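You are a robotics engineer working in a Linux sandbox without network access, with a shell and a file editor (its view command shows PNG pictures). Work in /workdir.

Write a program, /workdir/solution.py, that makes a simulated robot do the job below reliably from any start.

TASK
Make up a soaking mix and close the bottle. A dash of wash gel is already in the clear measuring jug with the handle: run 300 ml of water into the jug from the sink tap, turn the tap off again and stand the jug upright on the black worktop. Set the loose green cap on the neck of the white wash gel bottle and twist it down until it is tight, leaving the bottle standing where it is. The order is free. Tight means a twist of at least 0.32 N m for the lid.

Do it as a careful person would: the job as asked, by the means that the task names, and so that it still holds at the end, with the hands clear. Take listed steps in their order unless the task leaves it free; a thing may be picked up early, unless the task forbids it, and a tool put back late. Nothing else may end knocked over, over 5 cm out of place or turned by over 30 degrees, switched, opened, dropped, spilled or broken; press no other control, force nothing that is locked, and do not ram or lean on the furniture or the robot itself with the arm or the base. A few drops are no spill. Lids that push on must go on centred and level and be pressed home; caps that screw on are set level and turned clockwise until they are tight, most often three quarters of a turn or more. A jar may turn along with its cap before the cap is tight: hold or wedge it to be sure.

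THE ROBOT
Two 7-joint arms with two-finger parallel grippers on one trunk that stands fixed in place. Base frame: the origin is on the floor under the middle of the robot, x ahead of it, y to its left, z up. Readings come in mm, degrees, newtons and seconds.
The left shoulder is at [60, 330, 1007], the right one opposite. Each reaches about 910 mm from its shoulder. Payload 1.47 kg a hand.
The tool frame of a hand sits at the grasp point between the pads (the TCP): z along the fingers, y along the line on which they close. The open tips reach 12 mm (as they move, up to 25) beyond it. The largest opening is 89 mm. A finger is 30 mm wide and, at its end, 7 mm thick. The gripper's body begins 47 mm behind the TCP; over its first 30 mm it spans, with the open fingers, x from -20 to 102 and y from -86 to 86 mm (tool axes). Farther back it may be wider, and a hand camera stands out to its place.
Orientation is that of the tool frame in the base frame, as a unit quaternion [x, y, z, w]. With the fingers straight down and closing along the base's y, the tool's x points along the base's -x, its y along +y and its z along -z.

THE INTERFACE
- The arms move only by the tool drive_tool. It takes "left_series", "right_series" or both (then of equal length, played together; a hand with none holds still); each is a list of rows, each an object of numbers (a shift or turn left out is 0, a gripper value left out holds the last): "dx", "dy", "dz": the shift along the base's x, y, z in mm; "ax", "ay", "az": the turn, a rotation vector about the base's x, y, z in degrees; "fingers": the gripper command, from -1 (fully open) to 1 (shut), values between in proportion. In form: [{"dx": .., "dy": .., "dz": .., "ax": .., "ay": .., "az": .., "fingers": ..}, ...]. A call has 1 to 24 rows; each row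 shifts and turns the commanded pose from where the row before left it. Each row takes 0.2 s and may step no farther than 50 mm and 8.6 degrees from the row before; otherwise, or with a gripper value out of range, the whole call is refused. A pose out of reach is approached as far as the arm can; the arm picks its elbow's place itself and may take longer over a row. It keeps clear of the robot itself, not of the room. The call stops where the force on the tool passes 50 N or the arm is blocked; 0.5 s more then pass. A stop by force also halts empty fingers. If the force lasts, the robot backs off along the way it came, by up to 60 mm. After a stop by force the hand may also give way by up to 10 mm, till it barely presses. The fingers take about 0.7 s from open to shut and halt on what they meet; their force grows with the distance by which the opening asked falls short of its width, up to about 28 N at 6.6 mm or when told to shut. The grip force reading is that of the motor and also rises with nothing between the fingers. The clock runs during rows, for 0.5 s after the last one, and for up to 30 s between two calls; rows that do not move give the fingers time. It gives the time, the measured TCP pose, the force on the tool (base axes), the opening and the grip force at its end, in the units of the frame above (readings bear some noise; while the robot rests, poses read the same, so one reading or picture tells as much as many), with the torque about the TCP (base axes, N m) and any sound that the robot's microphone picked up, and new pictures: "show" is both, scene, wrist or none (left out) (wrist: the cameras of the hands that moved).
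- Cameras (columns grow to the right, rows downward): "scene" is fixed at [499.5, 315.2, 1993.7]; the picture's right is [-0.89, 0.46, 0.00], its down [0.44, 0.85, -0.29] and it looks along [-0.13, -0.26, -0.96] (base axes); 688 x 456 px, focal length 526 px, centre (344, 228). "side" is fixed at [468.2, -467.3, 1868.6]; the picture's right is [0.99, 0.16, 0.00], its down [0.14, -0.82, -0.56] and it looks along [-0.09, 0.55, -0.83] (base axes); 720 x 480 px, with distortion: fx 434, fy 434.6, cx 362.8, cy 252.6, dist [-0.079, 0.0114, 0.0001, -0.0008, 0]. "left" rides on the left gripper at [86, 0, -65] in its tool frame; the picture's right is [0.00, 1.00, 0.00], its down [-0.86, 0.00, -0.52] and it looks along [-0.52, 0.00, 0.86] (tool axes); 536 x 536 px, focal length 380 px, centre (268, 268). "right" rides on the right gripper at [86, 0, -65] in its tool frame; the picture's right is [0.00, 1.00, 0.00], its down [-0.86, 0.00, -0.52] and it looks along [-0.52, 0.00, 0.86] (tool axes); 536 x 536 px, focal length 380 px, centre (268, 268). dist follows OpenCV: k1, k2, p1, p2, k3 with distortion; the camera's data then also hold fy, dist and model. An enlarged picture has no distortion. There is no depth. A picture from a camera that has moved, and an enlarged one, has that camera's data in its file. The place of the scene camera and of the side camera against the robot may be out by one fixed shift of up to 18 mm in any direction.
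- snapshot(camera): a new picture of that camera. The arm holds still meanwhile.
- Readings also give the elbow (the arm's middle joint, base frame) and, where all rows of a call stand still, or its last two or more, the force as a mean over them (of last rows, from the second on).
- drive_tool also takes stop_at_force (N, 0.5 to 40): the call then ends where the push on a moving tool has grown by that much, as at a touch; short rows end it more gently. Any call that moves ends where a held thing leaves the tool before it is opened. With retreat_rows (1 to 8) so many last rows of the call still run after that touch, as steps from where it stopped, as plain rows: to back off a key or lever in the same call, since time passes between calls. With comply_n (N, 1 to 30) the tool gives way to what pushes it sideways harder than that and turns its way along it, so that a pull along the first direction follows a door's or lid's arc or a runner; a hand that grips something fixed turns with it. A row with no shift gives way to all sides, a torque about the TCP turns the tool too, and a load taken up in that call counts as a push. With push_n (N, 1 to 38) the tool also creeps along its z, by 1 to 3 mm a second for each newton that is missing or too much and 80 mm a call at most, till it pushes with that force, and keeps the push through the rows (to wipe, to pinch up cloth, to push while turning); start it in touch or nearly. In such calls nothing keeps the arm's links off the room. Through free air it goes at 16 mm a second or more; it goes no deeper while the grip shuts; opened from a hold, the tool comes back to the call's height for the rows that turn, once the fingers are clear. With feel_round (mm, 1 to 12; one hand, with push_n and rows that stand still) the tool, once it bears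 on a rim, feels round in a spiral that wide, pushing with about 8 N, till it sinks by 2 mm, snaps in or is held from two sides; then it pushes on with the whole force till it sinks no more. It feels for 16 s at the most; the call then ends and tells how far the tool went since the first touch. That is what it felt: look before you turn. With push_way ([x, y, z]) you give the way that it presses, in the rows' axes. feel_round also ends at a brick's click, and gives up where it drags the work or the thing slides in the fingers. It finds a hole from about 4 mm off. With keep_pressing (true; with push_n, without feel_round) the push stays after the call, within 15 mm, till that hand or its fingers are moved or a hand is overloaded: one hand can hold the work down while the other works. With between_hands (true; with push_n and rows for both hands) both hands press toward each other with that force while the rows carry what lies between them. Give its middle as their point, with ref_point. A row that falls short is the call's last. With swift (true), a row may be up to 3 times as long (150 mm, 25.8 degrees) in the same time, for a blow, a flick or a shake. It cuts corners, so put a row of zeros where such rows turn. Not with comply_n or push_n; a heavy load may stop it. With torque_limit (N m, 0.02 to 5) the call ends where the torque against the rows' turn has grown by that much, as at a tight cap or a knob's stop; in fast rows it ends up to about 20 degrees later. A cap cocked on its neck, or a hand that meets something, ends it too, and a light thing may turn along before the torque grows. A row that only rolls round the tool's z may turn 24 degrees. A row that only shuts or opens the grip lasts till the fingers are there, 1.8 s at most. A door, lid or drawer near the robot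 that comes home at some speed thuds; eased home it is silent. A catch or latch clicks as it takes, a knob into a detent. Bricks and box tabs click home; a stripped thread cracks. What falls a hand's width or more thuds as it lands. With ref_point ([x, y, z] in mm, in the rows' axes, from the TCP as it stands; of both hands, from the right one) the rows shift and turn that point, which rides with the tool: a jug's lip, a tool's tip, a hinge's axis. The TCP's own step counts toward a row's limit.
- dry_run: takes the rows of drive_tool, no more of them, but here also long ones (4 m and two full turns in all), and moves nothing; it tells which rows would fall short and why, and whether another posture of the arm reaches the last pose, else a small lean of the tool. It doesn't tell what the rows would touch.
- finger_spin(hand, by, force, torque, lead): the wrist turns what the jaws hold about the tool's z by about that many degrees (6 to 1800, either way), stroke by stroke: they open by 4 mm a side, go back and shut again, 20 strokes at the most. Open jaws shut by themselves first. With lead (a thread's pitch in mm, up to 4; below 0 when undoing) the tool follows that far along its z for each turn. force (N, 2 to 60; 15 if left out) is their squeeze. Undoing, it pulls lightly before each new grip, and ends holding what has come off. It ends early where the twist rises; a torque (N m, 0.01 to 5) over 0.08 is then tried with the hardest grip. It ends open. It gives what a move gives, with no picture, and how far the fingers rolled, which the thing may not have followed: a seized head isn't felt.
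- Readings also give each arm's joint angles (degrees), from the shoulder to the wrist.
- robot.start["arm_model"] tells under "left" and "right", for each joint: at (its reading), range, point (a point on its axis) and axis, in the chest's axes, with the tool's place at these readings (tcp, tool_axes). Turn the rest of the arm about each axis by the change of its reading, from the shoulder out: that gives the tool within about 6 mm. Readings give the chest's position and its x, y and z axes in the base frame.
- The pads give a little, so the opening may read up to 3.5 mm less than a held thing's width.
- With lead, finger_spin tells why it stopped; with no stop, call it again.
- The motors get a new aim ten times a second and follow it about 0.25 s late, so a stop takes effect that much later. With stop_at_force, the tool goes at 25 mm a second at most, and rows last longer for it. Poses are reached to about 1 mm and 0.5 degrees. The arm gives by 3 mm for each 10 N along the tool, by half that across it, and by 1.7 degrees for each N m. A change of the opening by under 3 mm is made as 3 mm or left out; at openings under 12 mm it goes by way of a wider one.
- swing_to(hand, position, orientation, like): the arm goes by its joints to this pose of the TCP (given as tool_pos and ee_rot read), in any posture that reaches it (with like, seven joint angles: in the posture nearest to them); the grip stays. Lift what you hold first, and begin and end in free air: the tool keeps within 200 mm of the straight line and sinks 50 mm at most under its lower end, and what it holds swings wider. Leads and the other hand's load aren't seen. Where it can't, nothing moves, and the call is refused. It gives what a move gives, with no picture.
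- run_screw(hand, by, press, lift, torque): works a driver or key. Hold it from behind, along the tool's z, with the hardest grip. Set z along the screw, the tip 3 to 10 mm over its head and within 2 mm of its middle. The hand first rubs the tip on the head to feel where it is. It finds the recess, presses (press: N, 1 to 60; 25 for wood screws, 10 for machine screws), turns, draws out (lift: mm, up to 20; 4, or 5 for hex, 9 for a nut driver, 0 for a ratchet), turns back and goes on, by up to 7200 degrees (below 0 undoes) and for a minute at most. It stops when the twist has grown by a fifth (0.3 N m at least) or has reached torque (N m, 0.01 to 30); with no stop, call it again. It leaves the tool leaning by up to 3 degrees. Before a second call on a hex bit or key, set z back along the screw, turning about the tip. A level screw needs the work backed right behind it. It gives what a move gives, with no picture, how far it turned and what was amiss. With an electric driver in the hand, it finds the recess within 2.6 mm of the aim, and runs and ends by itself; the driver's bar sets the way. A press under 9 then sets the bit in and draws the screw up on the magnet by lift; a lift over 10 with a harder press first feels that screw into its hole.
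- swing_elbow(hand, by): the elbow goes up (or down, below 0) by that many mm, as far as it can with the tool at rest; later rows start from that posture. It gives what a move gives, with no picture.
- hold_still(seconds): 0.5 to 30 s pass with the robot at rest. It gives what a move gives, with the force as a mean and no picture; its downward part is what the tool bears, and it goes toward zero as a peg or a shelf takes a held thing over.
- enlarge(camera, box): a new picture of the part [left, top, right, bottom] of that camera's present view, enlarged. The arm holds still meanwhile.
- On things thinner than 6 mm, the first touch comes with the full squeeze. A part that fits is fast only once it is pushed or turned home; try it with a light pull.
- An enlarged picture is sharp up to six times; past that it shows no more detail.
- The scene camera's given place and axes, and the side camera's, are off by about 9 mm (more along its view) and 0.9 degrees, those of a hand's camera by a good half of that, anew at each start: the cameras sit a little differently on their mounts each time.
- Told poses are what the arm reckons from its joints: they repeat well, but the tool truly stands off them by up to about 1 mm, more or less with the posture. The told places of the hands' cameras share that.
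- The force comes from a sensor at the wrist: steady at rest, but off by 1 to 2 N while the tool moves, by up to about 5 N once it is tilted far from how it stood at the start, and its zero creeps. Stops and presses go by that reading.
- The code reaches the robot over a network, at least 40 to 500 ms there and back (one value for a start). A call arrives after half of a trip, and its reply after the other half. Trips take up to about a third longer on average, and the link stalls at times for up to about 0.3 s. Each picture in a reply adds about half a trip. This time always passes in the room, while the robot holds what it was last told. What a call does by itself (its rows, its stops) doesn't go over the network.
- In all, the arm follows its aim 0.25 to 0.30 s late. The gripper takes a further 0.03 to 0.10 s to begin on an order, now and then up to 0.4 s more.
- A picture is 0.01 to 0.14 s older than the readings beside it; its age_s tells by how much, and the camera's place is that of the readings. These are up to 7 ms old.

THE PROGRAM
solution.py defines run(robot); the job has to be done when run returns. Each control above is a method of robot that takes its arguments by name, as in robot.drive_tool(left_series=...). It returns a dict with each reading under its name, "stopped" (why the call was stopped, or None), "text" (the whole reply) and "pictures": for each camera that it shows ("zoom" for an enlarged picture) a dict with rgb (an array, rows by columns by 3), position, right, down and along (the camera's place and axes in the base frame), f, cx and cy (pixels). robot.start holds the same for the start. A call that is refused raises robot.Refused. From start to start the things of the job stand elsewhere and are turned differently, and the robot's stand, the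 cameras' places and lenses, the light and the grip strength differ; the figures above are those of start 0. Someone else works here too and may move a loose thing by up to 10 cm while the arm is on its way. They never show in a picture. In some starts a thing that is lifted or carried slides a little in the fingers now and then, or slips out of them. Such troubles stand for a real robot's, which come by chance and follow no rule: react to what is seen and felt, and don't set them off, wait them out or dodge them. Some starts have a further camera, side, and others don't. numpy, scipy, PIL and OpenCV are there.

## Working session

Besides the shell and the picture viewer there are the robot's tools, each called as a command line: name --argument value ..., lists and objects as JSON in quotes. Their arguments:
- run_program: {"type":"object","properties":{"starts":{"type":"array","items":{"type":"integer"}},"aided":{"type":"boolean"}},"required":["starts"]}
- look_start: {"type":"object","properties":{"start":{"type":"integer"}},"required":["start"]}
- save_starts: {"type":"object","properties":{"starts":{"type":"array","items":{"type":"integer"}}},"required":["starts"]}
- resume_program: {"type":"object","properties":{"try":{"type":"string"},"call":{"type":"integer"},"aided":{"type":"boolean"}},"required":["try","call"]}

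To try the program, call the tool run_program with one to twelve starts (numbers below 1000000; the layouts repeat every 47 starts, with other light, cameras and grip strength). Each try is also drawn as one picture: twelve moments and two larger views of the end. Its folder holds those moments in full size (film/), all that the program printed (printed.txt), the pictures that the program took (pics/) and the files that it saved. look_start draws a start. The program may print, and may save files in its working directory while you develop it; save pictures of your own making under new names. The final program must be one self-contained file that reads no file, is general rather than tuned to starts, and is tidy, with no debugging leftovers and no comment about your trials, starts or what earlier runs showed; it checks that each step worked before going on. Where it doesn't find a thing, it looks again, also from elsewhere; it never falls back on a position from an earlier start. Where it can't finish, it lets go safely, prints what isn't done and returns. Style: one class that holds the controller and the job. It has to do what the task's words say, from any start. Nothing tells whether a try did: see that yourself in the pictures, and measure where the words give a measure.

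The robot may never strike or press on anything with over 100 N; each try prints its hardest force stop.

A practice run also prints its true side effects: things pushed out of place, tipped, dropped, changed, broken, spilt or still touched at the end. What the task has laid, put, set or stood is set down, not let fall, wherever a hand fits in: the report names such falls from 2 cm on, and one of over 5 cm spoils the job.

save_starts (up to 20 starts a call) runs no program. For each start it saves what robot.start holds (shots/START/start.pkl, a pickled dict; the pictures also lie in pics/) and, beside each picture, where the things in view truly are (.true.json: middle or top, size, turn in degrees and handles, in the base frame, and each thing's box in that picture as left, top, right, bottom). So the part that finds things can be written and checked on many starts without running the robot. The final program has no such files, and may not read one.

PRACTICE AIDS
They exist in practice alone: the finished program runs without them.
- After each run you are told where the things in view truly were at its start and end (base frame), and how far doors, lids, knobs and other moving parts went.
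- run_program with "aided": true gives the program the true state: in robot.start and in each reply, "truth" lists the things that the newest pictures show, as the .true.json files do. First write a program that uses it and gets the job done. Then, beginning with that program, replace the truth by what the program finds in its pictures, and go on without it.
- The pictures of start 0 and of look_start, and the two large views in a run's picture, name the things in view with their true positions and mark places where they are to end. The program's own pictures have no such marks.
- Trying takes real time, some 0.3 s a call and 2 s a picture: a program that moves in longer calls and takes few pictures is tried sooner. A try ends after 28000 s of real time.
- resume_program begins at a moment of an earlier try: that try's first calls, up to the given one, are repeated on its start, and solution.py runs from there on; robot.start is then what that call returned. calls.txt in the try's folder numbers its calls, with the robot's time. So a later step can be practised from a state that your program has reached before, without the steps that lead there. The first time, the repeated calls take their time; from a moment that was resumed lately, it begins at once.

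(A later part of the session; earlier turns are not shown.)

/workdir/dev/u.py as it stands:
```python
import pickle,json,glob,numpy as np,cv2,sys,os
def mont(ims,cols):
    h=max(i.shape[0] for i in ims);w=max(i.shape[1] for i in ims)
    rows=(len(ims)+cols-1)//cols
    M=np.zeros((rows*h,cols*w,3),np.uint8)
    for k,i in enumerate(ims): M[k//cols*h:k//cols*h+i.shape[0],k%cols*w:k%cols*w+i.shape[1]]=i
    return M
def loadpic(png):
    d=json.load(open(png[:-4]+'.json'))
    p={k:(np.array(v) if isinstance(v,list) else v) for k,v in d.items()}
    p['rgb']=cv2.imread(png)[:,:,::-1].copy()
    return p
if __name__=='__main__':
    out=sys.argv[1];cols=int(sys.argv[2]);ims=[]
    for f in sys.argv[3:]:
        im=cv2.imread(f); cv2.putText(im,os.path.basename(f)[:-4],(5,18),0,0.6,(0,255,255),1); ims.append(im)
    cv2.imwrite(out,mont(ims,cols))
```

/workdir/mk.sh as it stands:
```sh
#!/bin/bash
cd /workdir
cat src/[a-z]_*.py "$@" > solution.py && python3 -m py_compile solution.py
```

```bash
cd /workdir && cat src/e_jug.py src/f_cap.py src/z_run.py
```

```text
    # ---- The water

    def at_sink(self, point):
        return placed(point, self.places[TAP])

    def rim_grip(self, side, facing, tilt):
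        """The pose that pinches the jug's rim at the azimuth `side`, square to its sloping wall."""
        rim = placed((0, 0, JUG_TOP - 10), self.places[JUG]) + heading(side) * (JUG_RADIUS - 3)
        return rim - heading(facing) * 2, turn(heading(side + 90) * JUG_TAPER) @ leaning(facing, tilt)

    def under_spout(self, place, grip, side, facing, twist):
        """The poses that hold the jug, turned by `twist`, in front of the spout and under it."""
        goal = np.r_[self.at_sink(SPOUT)[:2], CARRY_HEIGHT] - 14 * heading(facing + twist) + 5 * heading(side + twist)
        under = self.carried(place, grip, goal, twist)
        return shifted(under, -110 * heading(facing + twist)), under

    def plan_jug(self):
        """Side, facing and tilt of a grip on the jug, and the turn with which it can be held under the spout."""
        place, fingers, grips = self.places[JUG], hand_balls(33), []
        to_spout = azimuth(self.at_sink(SPOUT) - self.shoulder(LEFT))
        for facing, way, tilt in itertools.product(to_spout + np.arange(-180, 180, 12), (-90, 90), (40, 50)):
            grip = self.rim_grip(facing + way, facing, tilt)
            room = self.clearance(LEFT, self.body(LEFT, grip, None, fingers), [JUG])
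            if room > 10:
                cost = abs(facing - to_spout) / 10 + (way > 0) * 8 + (tilt - 40) / 2 - min(room, 30)
                grips.append((cost, facing + way, facing, tilt))
        for _, side, facing, tilt in sorted(grips):
            grip = self.rim_grip(side, facing, tilt)
            _, above = self.route(LEFT, self.posture(LEFT), shifted(grip, 65 * UP), fingers)
            lifted = self.straight(LEFT, self.straight(LEFT, above, grip, fingers, [JUG]),
                                   shifted(grip, CARRY_HEIGHT * UP), fingers, [JUG])
            loaded = np.r_[hand_balls(9), jug_balls(place, grip)]
            for twist in to_spout - facing + np.array([0, -15, 15, -30]):
                before, under = self.under_spout(place, grip, side, facing, twist)
                del self.places[JUG]
                there = self.straight(LEFT, self.route(LEFT, lifted, before, loaded)[1], under, loaded)
                self.places[JUG] = place
                if there:
                    return side, facing, tilt, twist
        raise RuntimeError("no grip on the jug takes it to the spout")

    def lever_grip(self):
        """The pose of the right hand with one finger above the shut lever and one below it."""
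        return self.at_sink(LEVER_GRIP), turn(UP * self.places[TAP][2]) @ LEVER_GRIP_AXES

    def lift_lever(self, angle):
        return self.swivel(RIGHT, self.at_sink(LEVER_PIVOT), heading(self.places[TAP][2] + 90) * angle, 5.0)

    def weigh(self, empty, seconds=0.5):
        """Takes the amount of water from the weight that the left hand bears."""
        force = self.force(LEFT, seconds)
        if self.gap(LEFT) < 2:
            raise RuntimeError("the jug has slipped from the fingers")
        self.water = (empty - force) / WATER_WEIGHT
        return self.state["time"], self.water

    def pour(self, empty):
        """Opens the tap to a gentle flow while water is missing, and shuts it just in time."""
        wanted, lift, flow, weighed = np.clip((WATER - self.water) / 6, 2, 12), 0.0, 0.0, []
        try:
            while lift or self.water < WATER - WATER_TOLERANCE:
                if not lift or len(weighed) > 2 and flow < 0.6 * wanted and WATER - self.water > 4 * wanted:
                    change = (wanted - max(flow, 0)) / 2.5 + (0 if lift else 3.5)
                    lift, weighed = lift + change, []
                    if self.lift_lever(change) or lift > 22:
                        raise RuntimeError("no water gets into the jug")
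                weighed.append(self.weigh(empty))
                if len(weighed) > 1:
                    flow = np.polyfit(*np.transpose(weighed[-8:]), 1)[0]
                    cycle = weighed[-1][0] - weighed[-2][0]
                    left = (WATER - self.water) / max(flow, 0.3) - cycle - 0.4
                    if left < cycle + 0.3 or len(weighed) > 100:
                        time.sleep(np.clip(left, 0, 3))
                        return
        finally:
            self.lift_lever(-lift - 4)

    def run_water(self):
        """Works the tap till the jug in the left hand has gained the water's weight and gains no more."""
        empty = self.force(LEFT, 2.0) + self.water * WATER_WEIGHT
        for _ in range(4):
            self.grasp(RIGHT, "lever", 24, 46)
            self.pour(empty)
            self.withdraw(RIGHT)
            (_, earlier), (_, later) = self.weigh(empty, 1.5), self.weigh(empty, 2.0)
            self.tap_is_shut = later - earlier < 4
            if self.tap_is_shut and self.water > WATER - WATER_TOLERANCE:
                return
            self.reach_for(RIGHT, self.lever_grip(), "lever")
        raise RuntimeError("the tap does not give the amount")

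    def fill_jug(self):
        """Holds the jug under the spout with the left hand while the right one works the tap, then stands it down."""
        if self.held:
            self.set_down()
        self.survey(JUG)
        if self.tap_is_shut and self.water > WATER - WATER_TOLERANCE:
            return
        self.set_fingers(RIGHT, 62)
        self.travel(RIGHT, backed(self.lever_grip(), 70))
        self.reach_for(RIGHT, self.lever_grip(), "lever")
        side, facing, tilt, twist = self.plan_jug()
        self.set_fingers(LEFT, 33)
        self.travel(LEFT, shifted(self.rim_grip(side, facing, tilt), 65 * UP))
        self.confirm(JUG)
        self.take_up(JUG, self.rim_grip(side, facing, tilt), 3, 16)
        before, under = self.under_spout(*self.held[1:], side, facing, twist)
        self.move(LEFT, shifted(self.pose(LEFT), CARRY_HEIGHT * UP))
        self.check_jug_held()
        self.travel(LEFT, before)
        self.check_jug_held()
        try:
            self.move(LEFT, under)
            self.run_water()
        finally:
            self.withdraw(RIGHT)
            self.move(LEFT, before)
        self.set_down()
        self.confirm(JUG, 35.0)

    def check_jug_held(self):
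        if self.jug_slide() > 7:
            raise RuntimeError("the jug has moved in the fingers")

    # ---- Setting the cap on

    @staticmethod
    def cap_grip(foot, facing, tilt):
        """The pose that holds a cap whose underside is centred at `foot`, the fingers ending just short of that."""
        axes, inset = leaning(facing, tilt), min(tilt / 3, 8.0)
        rise = 2.5 + (16 - inset) * np.sin(np.radians(tilt))
        return foot + rise * UP - axes @ (-inset, 0, tip_depth(2 * CAP_RADIUS)), axes

    def neck(self, depth=0.0):
        return placed((0, 0, NECK_TOP - depth), self.places[BOTTLE])

    def over_neck(self, facing, tilt):
        """The pose from which the left camera sees the bottle's neck past a held cap."""
        return self.cap_grip(self.neck() + 32 * UP - 50 * heading(facing), facing, tilt)

    def plan_neck(self, posture, tilts, strokes):
        """The facing and tilt in which the left hand gets to the neck, and the stroke that it can turn there."""
        outward, fingers = azimuth(self.neck() - self.shoulder(LEFT)), hand_balls(CAP_RELEASE)
        for tilt, stroke, aside in itertools.product(tilts, strokes, (0, 40, -40, 80, -80)):
            facing = outward + aside + stroke / 2
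            first, last = (self.cap_grip(self.neck(CAP_OVERLAP), f, tilt) for f in (facing, facing - stroke))
            there = self.route(LEFT, posture, self.over_neck(facing, tilt), fingers)[1]
            for pose in (shifted(first, 40 * UP), first, last, shifted(last, 40 * UP)):
                there = self.straight(LEFT, there, pose, fingers, [BOTTLE])
            if there:
                return facing, tilt, stroke
        return None

    def plan_cap(self):
        """The facing and tilt of a grip on the loose cap that also serves on the neck."""
        foot, fingers = placed((0, 0, WORKTOP), self.places[CAP]), hand_balls(58)
        outward = azimuth(foot - self.shoulder(LEFT))
        tilts = [tilt for tilt in CAP_TILTS if self.plan_neck(self.posture(LEFT), [tilt], [0])]
        for least_room, tilt, aside in itertools.product((20, 8), tilts, sorted(range(-165, 181, 15), key=abs)):
            grip = self.cap_grip(foot, outward + aside, tilt)
            if self.clearance(LEFT, self.body(LEFT, grip, None, fingers), [CAP, WORKTOP]) < least_room:
                continue
            above = self.route(LEFT, self.posture(LEFT), backed(grip, 60), fingers)[1]
            if self.straight(LEFT, above, grip, fingers, [CAP, WORKTOP]) and self.plan_neck(above, [tilt], [0]):
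                return outward + aside, tilt
        raise RuntimeError("no grip on the cap takes it to the bottle")

    def take_cap(self):
        facing, tilt = self.plan_cap()
        self.set_fingers(LEFT, 58)
        self.travel(LEFT, backed(self.cap_grip(placed((0, 0, WORKTOP), self.places[CAP]), facing, tilt), 60))
        self.confirm(CAP)
        self.take_up(CAP, self.cap_grip(placed((0, 0, WORKTOP), self.places[CAP]), facing, tilt), *CAP_WIDTHS)
        self.move(LEFT, backed(self.pose(LEFT), 60))
        self.check_cap_held()

    def check_cap_held(self):
        if self.gap(LEFT) < 2:
            self.held = None
            raise RuntimeError("the cap has slipped from the fingers")

    def feel_for_neck(self, on_rim, facing):
        """Lowers the cap again and again, each time where the neck most likely is, for as long as it meets the rim at
        the level that is expected. Returns how far below that level it last touched."""
        grid = np.mgrid[-4:4.1:0.25, -4:4.1:0.25].reshape(2, -1).T
        offsets, chances = grid @ heading(facing + np.array([0, 90])), np.exp(-grid ** 2 @ (0.25, 0.5))
        for _ in range(12):
            aim = shifted(on_rim, offsets[chances.argmax()])
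            self.settle(LEFT, shifted(aim, 4 * UP), 0.6)
            self.move(LEFT, shifted(aim, -(CAP_OVERLAP + 8) * UP), 1.1, stop_at_force=2.0)
            touch = self.pose(LEFT)[0] - on_rim[0]
            if abs(touch[2]) > 2:
                break
            chances *= 1 - 0.9 * np.exp(-np.sum((offsets - touch)[:, :2] ** 2, 1) / 1.3)
            self.move(LEFT, shifted(self.pose(LEFT), 4 * UP))
        return -touch[2]

    def set_cap_on(self):
        """Sets the held cap over the neck and lets go. A touch at an odd level tells that it slid in the fingers."""
        plan = self.plan_neck(self.posture(LEFT), [tilt_of(self.held[2])], [0])
        sag = 0.0
        for _ in range(5 if plan else 0):
            facing, tilt, _ = plan
            self.travel(LEFT, self.over_neck(facing, tilt))
            self.check_cap_held()
            foot, axes = self.cap_in_hand(self.confirm(BOTTLE), sag), leaning(facing, tilt)
            on_rim = self.neck() - axes @ foot, axes
            way = glide(self.pose(LEFT), shifted(on_rim, 20 * UP), step=15.0)
            if self.follow(LEFT, way + [shifted(on_rim, z * UP) for z in (15, 11, 8, 6, 4, 4)], stop_at_force=3.0):
                sunk = on_rim[0][2] - self.pose(LEFT)[0][2]
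            else:
                sunk = self.feel_for_neck(on_rim, facing)
            self.check_cap_held()
            if abs(sunk - CAP_OVERLAP) < 3:
                self.held, self.cap_is_on, self.cap_turn = None, True, 0.0
                self.ways_out[LEFT] = CAP_RELEASE, 45 * UP
                self.withdraw(LEFT)
                return
            self.move(LEFT, shifted(on_rim, 28 * UP), 5.0)
            if not 2 < abs(sunk) < CAP_OVERLAP:
                break
            sag -= sunk
        self.set_down()
        raise RuntimeError("the cap does not go over the neck")

    # ---- Screwing the cap down

    def plan_strokes(self):
        plan = self.plan_neck(self.posture(LEFT), CAP_TILTS, (100, 70, 45))
        if plan is None:
            raise RuntimeError("the left hand cannot turn at the bottle's neck")
        return plan

    def bottle_grip(self, facing, tilt, short):
        return self.neck(NECK_TOP - BOTTLE_SHOULDER + 18) - short * heading(facing), leaning(facing, tilt)

    def hold_bottle(self):
        """Takes the standing bottle by its body with the right hand. Returns False if it is out of reach."""
        outward, fingers, grips = azimuth(self.neck() - self.shoulder(RIGHT)), hand_balls(OPEN), []
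        for aside, tilt, short in itertools.product(range(-90, 91, 6), (90, 84), (3, 11)):
            grip = self.bottle_grip(outward + aside, tilt, short)
            bodies = [self.body(RIGHT, backed(grip, back), None, fingers) for back in (0, 35, 70)]
            room = self.clearance(RIGHT, np.concatenate(bodies), [BOTTLE])
            if room > 12 and np.linalg.norm(grip[0] - self.shoulder(RIGHT)) < 910:
                grips.append((abs(aside) / 10 + (90 - tilt + short) / 2 - min(room, 30), outward + aside, tilt, short))
        for _, *choice in sorted(grips)[:40]:
            grip = self.bottle_grip(*choice)
            there = self.route(RIGHT, self.posture(RIGHT), backed(grip, 70), fingers)[1]
            if self.straight(RIGHT, there, grip, fingers, [BOTTLE]):
                self.set_fingers(RIGHT, OPEN)
                self.travel(RIGHT, backed(grip, 70))
                self.confirm(BOTTLE)
                self.reach_for(RIGHT, self.bottle_grip(*choice), BOTTLE)
                self.set_fingers(RIGHT, 2 * BOTTLE_RADIUS + 6)
                self.grasp(RIGHT, BOTTLE, 2 * BOTTLE_RADIUS - 6, 2 * BOTTLE_RADIUS + 6)
                return True
        return False

    def grip_cap(self, facing, tilt):
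        """Takes the fingers round the cap on the neck to this facing, and grips it."""
        self.set_fingers(LEFT, CAP_RELEASE)
        self.swivel(LEFT, self.neck(), UP * wrap(facing - azimuth(self.pose(LEFT)[1][:, 0])), 8.0)
        self.settle(LEFT, self.cap_grip(self.neck(CAP_OVERLAP + 1), facing, tilt), 1.0)
        self.grasp(LEFT, CAP, *CAP_WIDTHS)

    def wrench(self):
        """The force on the resting left tool, and the torque that resists its clockwise turn about the bottle's axis.
        The torque is rid of the noise that the force reading adds to it."""
        self.rest()
        force, mean = self.reading(LEFT, "wrist_force"), self.reading(LEFT, "mean force")
        place, axes = self.pose(LEFT)
        shares = np.cross(place - self.neck(), mean) + np.cross(axes @ SENSOR_PLACE, mean - force)
        return mean, (self.reading(LEFT, "wrist_torque") + shares / 1000)[2]

    def run_cap_down(self, facing, tilt, stroke, push, limit, total):
        """Turns the cap clockwise under a push, stroke by stroke, till it has made the total turn or the torque stops
        it twice in one place. Returns whether it was stopped."""
        left, was_stopped = 0.0, False
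        while self.cap_turn < total - 10:
            if left < 15:
                self.grip_cap(facing, tilt)
                left = min(stroke, total - self.cap_turn)
            start = azimuth(self.pose(LEFT)[1][:, 0])
            self.drive(LEFT, [self.row(-UP * push * GIVE / 2)] * 2)
            stopped = self.swivel(LEFT, self.neck(), -UP * left, 4.5, torque_limit=limit)
            step = wrap(start - azimuth(self.pose(LEFT)[1][:, 0]))
            if stopped and was_stopped and step < 14:
                return True
            if not stopped:
                self.drive(LEFT, [self.row(UP * push * GIVE)])
            self.cap_turn, left, was_stopped = self.cap_turn + step, left - step, stopped
        return False

    def tighten_gripped(self, facing, tilt, stroke):
        """Screws down the cap of the held bottle, at last in small steps. Returns the twist that it took."""
        if not self.run_cap_down(facing, tilt, stroke, 4.0, 0.12, self.cap_turn + 540):
            raise RuntimeError("the cap does not meet its seat")
        self.grip_cap(facing, tilt)
        slack = twist = self.wrench()[1]
        for _ in range(12):
            self.swivel(LEFT, self.neck(), -UP * 3.5, 4.0)
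            twist = self.wrench()[1]
            if twist - slack > 1.4 * TIGHT:
                break
        self.set_fingers(LEFT, CAP_RELEASE)
        return twist - self.wrench()[1]

    def palm_pose(self, facing, tilt):
        axes = leaning(facing, tilt)
        return self.neck(NECK_TOP - CAPPED_TOP) - axes @ PALM_EDGE, axes

    def plan_palm(self):
        """The facing and tilt from which the open hand can turn with its palm's edge on the cap, and its stroke."""
        outward, fingers = azimuth(self.neck() - self.shoulder(LEFT)), hand_balls(OPEN)
        for tilt, stroke, aside in itertools.product((12, 22, 32), (84, 49), (0, 30, -30, 60, -60)):
            facing = outward + aside + stroke / 2
            first, last = self.palm_pose(facing, tilt), self.palm_pose(facing - stroke, tilt)
            there = self.route(LEFT, self.posture(LEFT), shifted(first, 80 * UP), fingers)[1]
            for pose in (first, last, shifted(last, 80 * UP)):
                there = self.straight(LEFT, there, pose, fingers, [BOTTLE])
            if there:
                return facing, tilt, stroke
        raise RuntimeError("the palm does not get onto the cap")

    def palm_stroke(self, stroke):
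        """Presses the palm straight down on the cap and turns it in steps. Where the arm gives too far to keep up the
        whole push at rest, each step dips to it. The worktop's hold grows with the push, and so does the twist that a
        slipping bottle passes on to the cap. Returns that twist, or 0 if the cap has not been on its seat for long."""
        force, torque = bias, slack = self.wrench()
        aim, twists = self.pose(LEFT)[0][2], []
        for _ in range(60):
            push, given = force - bias, self.pose(LEFT)[0][2] - aim
            deeper = min((PALM_PUSH - push[2]) * GIVE * 0.85, MOST_GIVE - given, 12)
            rows = [self.row(np.r_[push[:2] * 0.2, -deeper] / 2)] * 2
            turning = deeper < 2 and push[2] > PALM_PUSH / 2 and np.hypot(*push[:2]) < 3
            if turning:
                dip = UP * max(given * (PALM_PUSH / push[2] - 1) - deeper, 0) / 2
                rows += [self.row(-dip)] * 2 + [self.row(rotation=-2 * UP)] * 3 + [self.row(dip, -0.5 * UP)] * 2
            stopped = self.drive(LEFT, rows, ref_point=(self.pose(LEFT)[1] @ PALM_EDGE).tolist())
            force, torque = self.wrench()
            aim, stroke = self.pose(LEFT)[0][2] if stopped else aim - deeper, stroke - 7 * turning
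            if turning and not stopped and (twists or torque - slack > TIGHT / 2):
                twists.append((torque - slack) * max(PALM_PUSH / (force - bias)[2], 1))
            if stroke <= 0 or len(twists) > 4 or len(twists) > 2 and max(twists) > 1.1 * TIGHT:
                break
        self.drive(LEFT, [self.row(UP * (self.pose(LEFT)[0][2] - aim) / 4)] * 4)
        return max(twists) if len(twists) > 2 else 0.0

    def tighten_pressed(self, facing, tilt, stroke):
        """Screws down the cap of a bottle that the worktop holds under the hand's push. Returns the twist it took."""
        self.run_cap_down(facing, tilt, stroke, 12.0, 0.09, FREE_TURN)
        for _ in range(6):
            self.withdraw(LEFT)
            self.set_fingers(LEFT, OPEN)
            facing, tilt, stroke = self.plan_palm()
            self.travel(LEFT, shifted(self.palm_pose(facing, tilt), 80 * UP))
            self.confirm(BOTTLE)
            self.reach_for(LEFT, shifted(self.palm_pose(facing, tilt), 5 * UP), BOTTLE)
            twist = self.palm_stroke(stroke)
            if twist:
                return twist
        raise RuntimeError("the cap does not meet its seat")

    def close_bottle(self):
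        """Sets the cap on and screws it tight, with the bottle in the right hand where that reaches it."""
        self.survey(BOTTLE, CAP)
        if not self.cap_is_on:
            if not self.held:
                self.take_cap()
            self.set_cap_on()
        self.set_fingers(LEFT, CAP_RELEASE)
        facing, tilt, stroke = self.plan_strokes()
        self.travel(LEFT, self.over_neck(facing, tilt))
        self.confirm(BOTTLE)
        bottle_is_held = self.hold_bottle()
        if bottle_is_held:
            facing, tilt, stroke = self.plan_strokes()
            self.travel(LEFT, self.over_neck(facing, tilt))
            self.confirm(BOTTLE)
        grip = self.cap_grip(self.neck(CAP_OVERLAP + 1), facing, tilt)
        self.move(LEFT, shifted(grip, 40 * UP))
        self.reach_for(LEFT, grip, CAP)
        twist = (self.tighten_gripped if bottle_is_held else self.tighten_pressed)(facing, tilt, stroke)
        self.withdraw(LEFT)
        self.withdraw(RIGHT)
        self.confirm(BOTTLE)
        self.tightness = max(self.tightness, twist)
        if twist < TIGHT:
            raise RuntimeError(f"the cap took a twist of only {twist:.2f} N m")

    # ---- The job

    def attempt(self, step, attempts=ATTEMPTS):
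        """Runs a step till it works, freeing the hands after each failure. Returns whether it worked."""
        for _ in range(attempts):
            try:
                step()
                return True
            except (RuntimeError, self.robot.Refused) as trouble:
                print(f"{step.__name__}: {trouble}")
                self.withdraw(RIGHT)
                self.withdraw(LEFT)
        return False

    def clear_hands(self):
        if self.held:
            self.set_down()
        for hand in (RIGHT, LEFT):
            self.travel(hand, looking(*PARKING[hand]))

    def run(self):
        undone = ["the water", "the cap"]
        if self.attempt(self.find_sink):
            for part, step in zip(undone.copy(), (self.fill_jug, self.close_bottle)):
                if self.attempt(step):
                    undone.remove(part)
                self.attempt(self.clear_hands, 2)
        print(f"Water in the jug: {self.water:.0f} ml. Twist on the cap: {self.tightness:.2f} N m.")
        if not self.tap_is_shut:
            undone.append("shutting the tap")
        if undone:
            print("Not done:", ", ".join(undone))


def run(robot):
    SoakingMix(robot).run()
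```

```bash
cd /workdir && cat dev/log.py dev/ex4.py dev/lg.sh /tmp/env.py /tmp/w2.py dev/fake.py; ls runs | tail -20; ls runs/027_start4 runs/027_start4/pics
```

```text
import json
class Logged(SoakingMix):
    def __init__(s,robot):
        super().__init__(robot);s.log=open('log.txt','w');s.pics=[];s.truth=[]
    def say(s,*a):
        print(*a,file=s.log,flush=True)
    def drive(s,hand,rows,**o):
        r=super().drive(hand,rows,**o);st=s.state
        s.say(f"{st['time']:6.1f} {hand[0]} n={len(rows)}",{k:v for k,v in o.items() if k not in('ref_point','push_way')} or '',rows[0] if 'fingers' in rows[0] else '',st[hand+'_tool_pos'],'F',st[hand+'_wrist_force'],'T',st[hand+'_wrist_torque'],'g',st[hand+'_finger_gap'],st[hand+'_grasp_force'],'q',np.round(st[hand+'_joint angles']).astype(int).tolist(),st.get('sound') or '',('STOP '+r) if r else '')
        return r
    def settle(s,hand,pose,w):
        super().settle(hand,pose,w);s.say('   settled',np.round(s.pose(hand)[0]-pose[0],2))
    def wrench(s):
        r=super().wrench();s.say('   wrench %.3f'%r[1],r[0]);return r
    def weigh(s,*a):
        r=super().weigh(*a);s.say('   weigh %.1f %.1f'%r,s.state.get('sound') or '');return r
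    def picture(s,hand):
        s.rest();r=s.robot.snapshot(camera=hand);s.truth=r.get('truth') or []
        s.pics.append(dict(tag='',hand=hand,pos=s.state[hand+'_tool_pos'],rot=s.state[hand+'_ee_rot'],gap=s.gap(hand),truth=s.truth,time=s.state['time']))
        json.dump(s.pics,open('log.json','w'))
        s.say('   PIC',len(s.pics)-1,[(t['name'][:12],t['centre'],t.get('yaw',t.get('now')),t.get('tilt')) for t in s.truth if any(n in t['name'] for n in ('lid','bottle','jug','tap'))])
        return r['pictures'][hand],s.pose(hand)
_lg=[]
def _spy(f,n):
    def g(*a,**k):
        r=f(*a,**k)
        if n=='locate':
            if r[1]>0.35 or len(a)>2: _lg[0].say('     locate',a[1],np.round(r[0],1),'%.2f'%r[1])
        elif not _lg[1:]: _lg[0].say('     align',np.round(r[0][0]-a[2][0],1),'%.2f'%r[1])
        return r
    return g
_locate,_align=locate,align
def locate(*a):
    _lg.append(1)
    try: return _spy(_locate,'locate')(*a)
    finally: _lg.pop()
align=_spy(_align,'align')
for _n in 'find_sink survey plan_jug plan_cap plan_stand plan_palm hold_bottle run_water set_down set_cap_on run_cap_down tighten_gripped tighten_pressed palm_stroke feel_for_neck plan_strokes take_cap jug_slide cap_in_hand fill_jug close_bottle clear_hands'.split():
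    def _w(f,n):
        def g(s,*a,**k):
            s.say('>>',n);t0=time.process_time()
            try: r=f(s,*a,**k)
            except Exception as e:
                s.say('!!',n,repr(e));raise
            s.say('<<',n,{k:np.round(v,1).tolist() for k,v in s.places.items()} if n in('survey','find_sink') else str(r).replace('\n','')[:90],'cpu %.1f'%(time.process_time()-t0),'water %.1f'%s.water);return r
        g.__name__=n
        return g
    if hasattr(SoakingMix,_n): setattr(Logged,_n,_w(getattr(SoakingMix,_n),_n))
def run(robot):
    j=Logged(robot);_lg.append(j);j.run()


class Ex(Logged):
    def shot(s,tag):
        s.picture(LEFT)
        z=s.robot.enlarge(camera=LEFT,box=[70,220,370,520])['pictures']['zoom']
        s.say('SHOT',tag,s.water,z['rgb'].shape,z['f'],z['cx'],z['cy'])
    def weigh(s,*a):
        r=super().weigh(*a);s.say('     mean',s.state['left_mean force'],s.state['left_tool_pos'],s.state['left_wrist_torque'],s.state['left_finger_gap']);return r
    def run_water(s):
        global WATER
        s.shot('empty')
        for WATER in (150.,300.):
            super().run_water();s.shot('full')
            if WATER<200: s.reach_for(RIGHT,s.lever_grip(),'lever')
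        for _ in range(6): s.weigh(0,2.)
        s.water=300
def run(robot):
    s=Ex(robot);_lg.append(s)
    s.find_sink();s.fill_jug()
    j=s.places[JUG];out=azimuth(np.r_[j[:2],0]-s.shoulder(LEFT))
    s.set_fingers(LEFT,OPEN)
    for a in (0,50,-50):
        try:
            s.travel(LEFT,looking(np.r_[j[:2],1230]-130*heading(out+a),np.r_[j[:2],1000],out+a))
        except RuntimeError: continue
        s.picture(LEFT);s.robot.enlarge(camera=LEFT,box=[148,130,388,370])
#!/bin/bash
# lg.sh run from-pattern nlines
awk -v p="$2" 'f||$0~p{f=1;print}' /workdir/runs/$1/log.txt | grep -v "${4:-^zzzz}" | sed -e 's/ q \[[^]]*\]//' -e "s/{'\([a-z]\)[a-z_]*': \(-\?[0-9]*\.[0-9]\{1,2\}\)[0-9]*}/\1\2/g" -e 's/, /,/g' -e 's/stopped in row//' -e 's/(left hand)://' -e 's/  */ /g' -e 's/np.float64//g' | cut -c1-170 | head -${3:-100}
import sys,pickle;sys.path.insert(0,'/workdir/dev')
from data import load,mont
import glob
exec(''.join(open(f).read() for f in sorted(glob.glob('/workdir/src/[a-z]_*.py'))))
class R: pass
def job(L):
    r=R();r.start=pickle.load(open('/workdir/shots/1/start.pkl','rb'));S=SoakingMix(r)
    left=[l for l in L if l['hand']=='left'][:5]
    S.calibrate('left',[(l['pic'],l['pose']) for l in left]);return S
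def proj(v,P):
    c=(P-v['eye'])@v['axes'];return c[...,:2]/c[...,2:]*v['f']+(v['cx']-.5,v['cy']-.5)
def crop(v,centre,half=40,k=5,outl=()):
    u=np.rint(proj(v,np.array(centre,float))).astype(int)
    im=cv2.copyMakeBorder(v['rgb'][:,:,::-1].copy(),400,400,400,400,0)[u[1]-half+400:u[1]+half+400,u[0]-half+400:u[0]+half+400]
    im=cv2.resize(im,None,fx=k,fy=k,interpolation=cv2.INTER_CUBIC)
    for o,c in outl:
        for p in (proj(v,o[:,:3])-u+half+.5)*k: cv2.circle(im,tuple(np.rint(p).astype(int).tolist()),1,c,-1)
    return im
exec(open('/tmp/env.py').read())
import re
def blue(v):
    rgb=cv2.GaussianBlur(np.float32(v['rgb']),(0,0),.6);g=rgb.mean(2)
    r,gr,b=np.moveaxis(rgb/np.median((rgb+1)/(g[...,None]+1),(0,1)),2,0);v['blue']=b-r
def level(v,place,R0=51.0,T=.0611):
    hs=np.arange(921,1000,.25);o=circle(1,0,72)[:,:3];c=np.r_[place[:2],0]
    P=c+o*(R0-T*(1050-hs))[:,None,None]+UP*hs[:,None,None]
    px=(v['eye'][2]-970)/v['f']
    t=(1050-P[...,2:])/(v['eye'][2]-P[...,2:]);vis=np.linalg.norm((P+t*(v['eye']-P)-c)[...,:2],axis=2)<48
    resp=np.nan_to_num(sample(v,'blue',P-o*1.2*px)-sample(v,'blue',P+o*1.2*px))*vis
    sc=resp.sum(1)/72;sc=np.convolve(sc,[1,2,3,2,1],'same')/9
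    hi=np.where(hs>935,sc,0)
    return hs[hi.argmax()],hi.max(),hs[sc.argmax()],sc.max()
if __name__=='__main__':
  D=[]
  for run in sorted(os.path.basename(p) for p in glob.glob('/workdir/runs/02[26]_*')) if 0 else [p.split('/')[-1] for p in sorted(glob.glob('/workdir/runs/02[26]_*'))]:
    L=load(run);S=job(L);w=re.search(r'jug: (\d+)',open(f'runs/{run}/printed.txt').read())[1]
    k=[i for i,l in enumerate(L) if l['hand']=='left' and l['gap']<15];s=f'{run} w {w} gel'
    v=S.view('left',L[k[0]-1]['pic'],L[k[0]-1]['pose']);blue(v);p,sh=locate(v,JUG);s+=' %.1f (%.0f) |'%level(v,p)[2:];D.append((run,0,v,p))
    for l in L[k[-1]+1:k[-1]+6]:
        v=S.view('left',l['pic'],l['pose']);p,sh=locate(v,JUG);blue(v)
        if sh>.6: s+=' %.1f (%.0f)'%level(v,p)[:2];D.append((run,int(w),v,p))
    print(s)
  pickle.dump(D,open('/tmp/levels.pkl','wb'))
import sys,pickle,glob,io,contextlib
exec(''.join(open(f).read() for f in sorted(glob.glob('/workdir/src/[a-z]_*.py'))))
class R:
    class Refused(Exception): pass
class Fake(SoakingMix):
    def __init__(s,true,start):
        r=R();r.start=pickle.load(open(f'/workdir/shots/{start}/start.pkl','rb'));r.start.pop('pictures');r.start['stopped']=None
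        super().__init__(r);s.true=true;s.notes=[];s.on=False;s.dist=0;s.minroom=99
    def rest(s,*a): pass
    def drive(s,hand,rows,ref_point=None,**o):
        (p,a),q=s.posture(hand);ref=np.zeros(3) if ref_point is None else np.array(ref_point)@a
        for r in rows:
            if 'fingers' in r: s.state[hand+'_finger_gap']=(1-r['fingers'])*OPEN/2;continue
            c=p+a@ref+[r['dx'],r['dy'],r['dz']];a=turn([r['ax'],r['ay'],r['az']])@a;p1=c-a@ref
            if s.held and s.held[0]==JUG and hand==LEFT: s.dist+=np.linalg.norm(p1-p)
            p=p1;q1=s.inverse(hand,(p,a),q)
            if q1 is None: s.notes.append('IK!'+sys._getframe(2).f_code.co_name+'/'+sys._getframe(3).f_code.co_name)
            else: q=q1
        s.state.update({hand+'_tool_pos':p,hand+'_ee_rot':Rotation.from_matrix(a).as_quat(),hand+'_joint angles':q})
        return 'touch' if o.get('stop_at_force')==3.0 and sys._getframe(3).f_code.co_name=='set_down' else None
    def find_sink(s):
        for v in SINK_VIEWS[0]: s.travel(RIGHT,looking(*v),DETOURS[1:])
        s.places[TAP]=s.true[TAP].copy()
    def survey(s,*n):
        for v in WORKTOP_VIEWS[0]: s.travel(LEFT,looking(*v),DETOURS[1:])
        if len(s.places)==1: s.places={k:v.copy() for k,v in s.true.items()}
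    def confirm(s,*a): pass
    def jug_slide(s): return 0
    def cap_in_hand(s,v,sag): return (s.held_pose(WORKTOP)[0]-s.pose(LEFT)[0])@s.pose(LEFT)[1]
    def grasp(s,hand,w,a,b): s.state[hand+'_finger_gap']=(a+b)/2
    def run_water(s): s.water=300
    def feel_for_neck(s,on,f):
        s.move(LEFT,shifted(on,-CAP_OVERLAP*UP));return CAP_OVERLAP
    def run_cap_down(s,facing,tilt,stroke,*a):
        s.grip_cap(facing,tilt);s.swivel(LEFT,s.neck(),-UP*stroke,4.5);s.notes.append(f'turn t{tilt} s{stroke}');return True
    def wrench(s): return np.zeros(3),0
    def tighten_gripped(s,*a):
        super().tighten_gripped(*a);s.notes.append('held');return .5
    def palm_stroke(s,stroke):
        s.swivel(LEFT,s.neck(),-UP*stroke,4.5);s.notes.append(f'palm t{np.degrees(np.arccos(-s.pose(LEFT)[1][2,2])):.0f} s{stroke} R{np.linalg.norm(s.neck(86)-s.shoulder(RIGHT)):.0f}');return .5
    def plan_cap(s):
        r=super().plan_cap();s.notes.append(f'cap t{r[1]}');return r
    def plan_jug(s):
        r=super().plan_jug();s.notes.append(f'jug t{r[2]}');return r
    def attempt(s,step,attempts=2): return super().attempt(step,2)
def layout(seed):
    g=np.random.default_rng(seed)
    tap=np.array([g.choice([740,790,840]),g.choice([-276,-226,-176]),0.])
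    while True:
        t={TAP:tap,CAP:tap+(-220,576,0),JUG:tap+(g.uniform(-400,-10),g.uniform(245,450),g.uniform(-180,180)),
           BOTTLE:tap+(g.uniform(-410,-60),g.uniform(275,710),0),CUP:tap+(g.uniform(-250,80),g.uniform(300,560),0)}
        d=lambda a,b:np.linalg.norm((t[a]-t[b])[:2])
        h=t[JUG][:2]+heading(t[JUG][2])[:2]*85
        if d(JUG,BOTTLE)>125 and d(JUG,CAP)>110 and d(JUG,CUP)>115 and d(BOTTLE,CAP)>80 and d(CUP,CAP)>80 and d(CUP,BOTTLE)>95 and all(np.linalg.norm(h-t[k][:2])>60 for k in(BOTTLE,CAP,CUP)): return t
def one(seed):
    t=layout(seed);s=Fake(t,seed%20);b=io.StringIO();t0=time.process_time()
    with contextlib.redirect_stdout(b): s.run()
    msg=[l for l in b.getvalue().splitlines() if not l.startswith('Water')]
    return seed,{k[:3]:np.rint(v).astype(int).tolist()[:2+(k==JUG)] for k,v in t.items()},list(dict.fromkeys(s.notes)),list(dict.fromkeys(msg)),round(s.dist),round(time.process_time()-t0,1)
if __name__=='__main__':
    from multiprocessing import Pool
    with Pool(2) as p: res=p.map(one,range(int(sys.argv[1]),int(sys.argv[2])),1)
    pickle.dump(res,open('/tmp/fake.pkl','wb'))
    import collections,re
    print(collections.Counter(re.sub(r' R\d+','',n) for r in res for n in r[2]).most_common())
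    print('dist',np.percentile([r[4] for r in res],[10,50,90,100]),'cpu',np.percentile([r[5] for r in res],[50,90,100]))
    for r in res:
        if r[3] or any('IK' in n or 'R' in n and int(n.split('R')[1])<880 for n in r[2]): print(*r)
024_start53
025_start0
025_start18
025_start2
025_start3
026_start10
026_start11
026_start12
026_start13
026_start14
026_start18
026_start4
026_start5
026_start6
026_start7
026_start8
026_start9
027_start0
027_start4
027_start9
runs/027_start4:
calls.txt
film
film.png
log.json
log.txt
pics
printed.txt
solution.py

runs/027_start4/pics:
000_left.json
000_left.png
000_right.json
000_right.png
000_scene.json
000_scene.png
000_side.json
000_side.png
003_right.json
003_right.png
008_right.json
008_right.png
012_right.json
012_right.png
015_left.json
015_left.png
020_left.json
020_left.png
024_left.json
024_left.png
028_left.json
028_left.png
031_left.json
031_left.png
041_left.json
041_left.png
048_left.json
048_left.png
052_left.json
052_left.png
055_left.json
055_left.png
056_zoom.json
056_zoom.png
102_left.json
102_left.png
103_zoom.json
103_zoom.png
138_left.json
138_left.png
139_zoom.json
139_zoom.png
155_left.json
155_left.png
159_left.json
159_left.png
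160_zoom.json
160_zoom.png
164_left.json
164_left.png
165_zoom.json
165_zoom.png
168_left.json
168_left.png
169_zoom.json
169_zoom.png
```

```bash
cd /workdir && ./mk.sh && for r in 027_start0 027_start4 027_start9; do echo == $r; cat runs/$r/printed.txt | head -20; grep -E "SHOT|weigh|mean" runs/$r/log.txt | sed -e 's/, /,/g' | awk '/weigh/{w=$2" "$3" "$4" "$5" "$6;next}{print w,$0;w=""}' | cut -c1-140| awk 'NR%1==0' | sed 's/  */ /g' | head -70; done | cut -c1-110 | awk 'NR<=75'
```

```text
== 027_start0
 SHOT empty 0.0 (536,536,3) 679.5 353.8 85.8
67.1 8.2 mean [0.28,0.25,-1.5] [473.1,-267.7,1072.6] [-0.08,0.08,-0.02] 8.8
68.2 22.4 mean [0.26,0.25,-1.64] [473.1,-267.7,1072.6] [-0.1,0.09,-0.04] 8.8
69.2 35.7 mean [0.27,0.24,-1.77] [473.1,-267.7,1072.5] [-0.09,0.09,-0.02] 8.8
70.3 48.9 mean [0.27,0.25,-1.9] [473.1,-267.7,1072.5] [-0.09,0.12,-0.04] 8.8
71.3 61.2 mean [0.25,0.26,-2.02] [473.1,-267.7,1072.5] [-0.1,0.12,-0.03] 8.8
72.4 74.4 mean [0.27,0.26,-2.15] [473.1,-267.8,1072.4] [-0.12,0.1,-0.04] 8.8
73.4 89.7 mean [0.25,0.25,-2.3] [473.1,-267.8,1072.4] [-0.13,0.09,-0.03] 8.8
74.5 104.0 mean [0.25,0.24,-2.44] [473.1,-267.7,1072.2] [-0.11,0.12,-0.03] 8.8
75.5 113.1 mean [0.24,0.25,-2.53] [473.1,-267.7,1072.2] [-0.14,0.1,-0.03] 8.8
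76.6 131.5 mean [0.26,0.23,-2.71] [473.1,-267.7,1072.2] [-0.11,0.13,-0.02] 8.8
83.4 147.8 mean [0.36,0.19,-2.87] [473.1,-267.7,1072.2] [-0.14,0.12,-0.03] 8.8
86.0 147.8 mean [0.33,0.18,-2.87] [473.1,-267.7,1072.2] [-0.13,0.13,-0.03] 8.8
 SHOT full 147.80835881753316 (536,536,3) 679.5 353.8 85.8
98.4 152.9 mean [0.3,0.18,-2.99] [473.0,-267.6,1072.2] [-0.13,0.12,-0.02] 8.8
99.5 164.1 mean [0.32,0.2,-3.1] [473.0,-267.6,1072.2] [-0.16,0.14,-0.05] 8.8
100.5 171.3 mean [0.3,0.22,-3.17] [473.0,-267.6,1072.1] [-0.16,0.16,-0.06] 8.8
101.5 181.4 mean [0.31,0.22,-3.27] [473.0,-267.7,1072.1] [-0.15,0.14,-0.03] 8.8
102.6 190.6 mean [0.28,0.21,-3.36] [473.0,-267.7,1072.1] [-0.17,0.12,-0.03] 8.8
103.6 202.9 mean [0.27,0.21,-3.48] [473.0,-267.7,1072.0] [-0.15,0.15,-0.04] 8.8
104.7 213.0 mean [0.27,0.23,-3.58] [473.0,-267.7,1072.0] [-0.16,0.15,-0.03] 8.8
105.7 224.3 mean [0.26,0.23,-3.69] [473.0,-267.7,1072.0] [-0.15,0.16,-0.03] 8.8
106.8 237.5 mean [0.26,0.23,-3.82] [473.0,-267.7,1071.9] [-0.15,0.15,-0.02] 8.8
107.8 246.7 mean [0.27,0.22,-3.91] [473.1,-267.7,1071.9] [-0.16,0.16,-0.03] 8.8
108.9 256.9 mean [0.28,0.23,-4.01] [473.1,-267.7,1071.9] [-0.14,0.17,-0.02] 8.8
109.9 268.1 mean [0.28,0.19,-4.12] [473.1,-267.7,1071.9] [-0.13,0.19,-0.02] 8.8
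111.0 280.3 mean [0.27,0.19,-4.24] [473.1,-267.7,1071.8] [-0.16,0.19,-0.03] 8.8
117.8 295.6 mean [0.35,0.21,-4.39] [473.2,-267.8,1071.7] [-0.18,0.17,-0.03] 8.8
120.3 298.7 mean [0.35,0.22,-4.42] [473.2,-267.8,1071.7] [-0.19,0.17,-0.03] 8.8
 SHOT full 298.67482161060144 (536,536,3) 679.5 353.8 85.8
124.1 448.5 mean [0.36,0.2,-4.4] [473.2,-267.8,1071.7] [-0.17,0.21,-0.04] 8.8
126.6 448.5 mean [0.35,0.19,-4.4] [473.2,-267.8,1071.7] [-0.18,0.18,-0.03] 8.8
129.2 448.5 mean [0.36,0.18,-4.4] [473.2,-267.8,1071.7] [-0.16,0.19,-0.03] 8.8
131.7 450.6 mean [0.35,0.14,-4.42] [473.2,-267.8,1071.7] [-0.18,0.19,-0.04] 8.8
134.3 451.6 mean [0.37,0.14,-4.43] [473.2,-267.7,1071.7] [-0.16,0.18,-0.02] 8.8
136.8 452.6 mean [0.35,0.15,-4.44] [473.2,-267.7,1071.7] [-0.18,0.18,-0.03] 8.8
== 027_start4
 SHOT empty 0.0 (536,536,3) 679.5 353.8 85.8
73.4 -11.2 mean [-1.96,0.78,-0.36] [567.5,-309.7,1071.5] [-0.04,-0.09,0.12] 8.8
74.6 -4.1 mean [-1.97,0.77,-0.43] [567.5,-309.7,1071.5] [-0.03,-0.08,0.12] 8.8
75.7 6.1 mean [-1.97,0.76,-0.53] [567.5,-309.7,1071.5] [-0.05,-0.1,0.13] 8.8
76.9 12.2 mean [-1.98,0.76,-0.59] [567.5,-309.7,1071.5] [-0.03,-0.09,0.13] 8.8
78.9 27.5 mean [-1.98,0.76,-0.74] [567.6,-309.7,1071.4] [-0.02,-0.08,0.13] 8.8
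80.1 36.7 mean [-1.99,0.78,-0.83] [567.6,-309.7,1071.4] [-0.03,-0.08,0.13] 8.8
81.3 51.0 mean [-2.01,0.78,-0.97] [567.6,-309.7,1071.3] [-0.03,-0.06,0.12] 8.8
82.4 63.2 mean [-2.02,0.78,-1.09] [567.6,-309.7,1071.3] [-0.06,-0.05,0.11] 8.8
83.6 73.4 mean [-2.02,0.78,-1.19] [567.6,-309.7,1071.3] [-0.05,-0.05,0.12] 8.8
84.7 86.6 mean [-2.02,0.77,-1.32] [567.6,-309.7,1071.2] [-0.05,-0.03,0.12] 8.8
85.9 99.9 mean [-2.01,0.76,-1.45] [567.6,-309.7,1071.2] [-0.05,-0.06,0.13] 8.8
87.1 113.1 mean [-2.0,0.76,-1.58] [567.7,-309.9,1071.2] [-0.05,-0.04,0.13] 8.8
88.2 127.4 mean [-1.98,0.76,-1.72] [567.7,-309.9,1071.2] [-0.05,-0.05,0.14] 8.8
95.5 116.2 mean [-2.12,0.73,-1.61] [568.0,-310.2,1071.1] [-0.04,-0.03,0.13] 8.8
98.2 117.2 mean [-2.16,0.72,-1.62] [568.0,-310.2,1071.0] [-0.03,-0.04,0.14] 8.8
105.3 124.4 mean [-2.12,0.55,-1.69] [568.0,-310.2,1071.1] [0.0,-0.03,0.14] 8.8
106.5 125.4 mean [-2.12,0.55,-1.7] [567.9,-310.2,1071.1] [-0.01,-0.03,0.14] 8.8
107.7 131.5 mean [-2.13,0.55,-1.76] [567.9,-310.2,1071.1] [-0.03,-0.01,0.13] 8.8
108.8 136.6 mean [-2.11,0.55,-1.81] [568.0,-310.2,1071.1] [-0.02,-0.03,0.14] 8.8
110.0 139.7 mean [-2.09,0.53,-1.84] [567.9,-310.2,1071.1] [-0.01,-0.01,0.13] 8.8
117.8 147.8 mean [-2.2,0.44,-1.92] [568.0,-310.2,1071.0] [0.0,-0.03,0.15] 8.8
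120.5 147.8 mean [-2.19,0.43,-1.92] [568.0,-310.2,1071.0] [-0.01,-0.02,0.14] 8.8
 SHOT full 147.80835881753313 (536,536,3) 679.5 353.8 85.8
133.9 150.9 mean [-2.05,0.5,-2.11] [567.6,-310.3,1071.2] [-0.01,-0.01,0.14] 8.8
135.1 160.0 mean [-2.04,0.52,-2.2] [567.6,-310.3,1071.1] [-0.01,-0.01,0.14] 8.8
136.2 169.2 mean [-2.03,0.5,-2.29] [567.6,-310.3,1071.1] [-0.01,-0.01,0.15] 8.8
137.4 177.4 mean [-2.05,0.49,-2.37] [567.6,-310.3,1071.1] [-0.03,0.01,0.12] 8.8
138.6 186.5 mean [-2.05,0.49,-2.46] [567.6,-310.3,1071.0] [-0.03,0.0,0.14] 8.8
139.7 194.7 mean [-2.06,0.47,-2.54] [567.6,-310.3,1071.0] [-0.04,0.02,0.13] 8.8
140.9 203.9 mean [-2.07,0.48,-2.63] [567.6,-310.3,1071.0] [-0.05,0.01,0.13] 8.8
142.1 212.0 mean [-2.07,0.48,-2.71] [567.6,-310.3,1071.0] [-0.02,0.02,0.14] 8.8
143.2 221.2 mean [-2.06,0.48,-2.8] [567.6,-310.3,1070.9] [-0.03,0.03,0.13] 8.8
144.4 229.4 mean [-2.06,0.49,-2.88] [567.6,-310.3,1070.9] [-0.03,0.01,0.15] 8.8
145.6 237.5 mean [-2.07,0.49,-2.96] [567.6,-310.3,1070.9] [-0.04,0.02,0.14] 8.8
146.7 244.6 mean [-2.05,0.5,-3.03] [567.6,-310.4,1070.9] [-0.06,0.03,0.13] 8.8
147.9 253.8 mean [-2.04,0.53,-3.12] [567.6,-310.3,1070.8] [-0.04,0.05,0.12] 8.8
```

```bash
cd /workdir && cat dev/data.py && python3 - <<'E'
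import cv2,glob,numpy as np
rows=[]
for r in ('027_start0','027_start4','027_start9'):
    z=sorted(glob.glob(f'runs/{r}/pics/*_zoom.png'))
    print(z,[cv2.imread(p).shape for p in z])
    rows.append(np.hstack([cv2.resize(cv2.imread(p),(500,500),interpolation=cv2.INTER_AREA) for p in z[:3]]))
cv2.imwrite('/tmp/m.png',np.vstack(rows))
E
```

```text
import sys;sys.path.insert(0,'/workdir/dev')
from u import *
from scipy.spatial.transform import Rotation as Rot
def load(run):
    L=json.load(open(f'/workdir/runs/{run}/log.json'))
    files=[f for f in sorted(glob.glob(f'/workdir/runs/{run}/pics/*.png')) if '/000_' not in f and 'zoom' not in f and 'scene' not in f]
    assert len(L)==len(files),(run,len(L),len(files))
    for l,f in zip(L,files):
        l['pic']=loadpic(f);l['file']=f;l['pose']=(np.array(l['pos']),Rot.from_quat(l['rot']).as_matrix())
        l['true']={t['name']:t for t in l.get('truth') or []}
    return L
RUNS=['013_start2','015_start0','015_start6']+[f'017_start{s}' for s in (18,6,3,1,12,11,8,14,7,16)]
['runs/027_start0/pics/056_zoom.png', 'runs/027_start0/pics/082_zoom.png', 'runs/027_start0/pics/114_zoom.png', 'runs/027_start0/pics/136_zoom.png', 'runs/027_start0/pics/140_zoom.png', 'runs/027_start0/pics/145_zoom.png'] [(536, 536, 3), (536, 536, 3), (536, 536, 3), (536, 536, 3), (536, 536, 3), (536, 536, 3)]
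['runs/027_start4/pics/056_zoom.png', 'runs/027_start4/pics/103_zoom.png', 'runs/027_start4/pics/139_zoom.png', 'runs/027_start4/pics/160_zoom.png', 'runs/027_start4/pics/165_zoom.png', 'runs/027_start4/pics/169_zoom.png'] [(536, 536, 3), (536, 536, 3), (536, 536, 3), (536, 536, 3), (536, 536, 3), (536, 536, 3)]
['runs/027_start9/pics/056_zoom.png', 'runs/027_start9/pics/100_zoom.png', 'runs/027_start9/pics/130_zoom.png', 'runs/027_start9/pics/151_zoom.png', 'runs/027_start9/pics/156_zoom.png', 'runs/027_start9/pics/160_zoom.png'] [(536, 536, 3), (536, 536, 3), (536, 536, 3), (536, 536, 3), (536, 536, 3), (536, 536, 3)]
```

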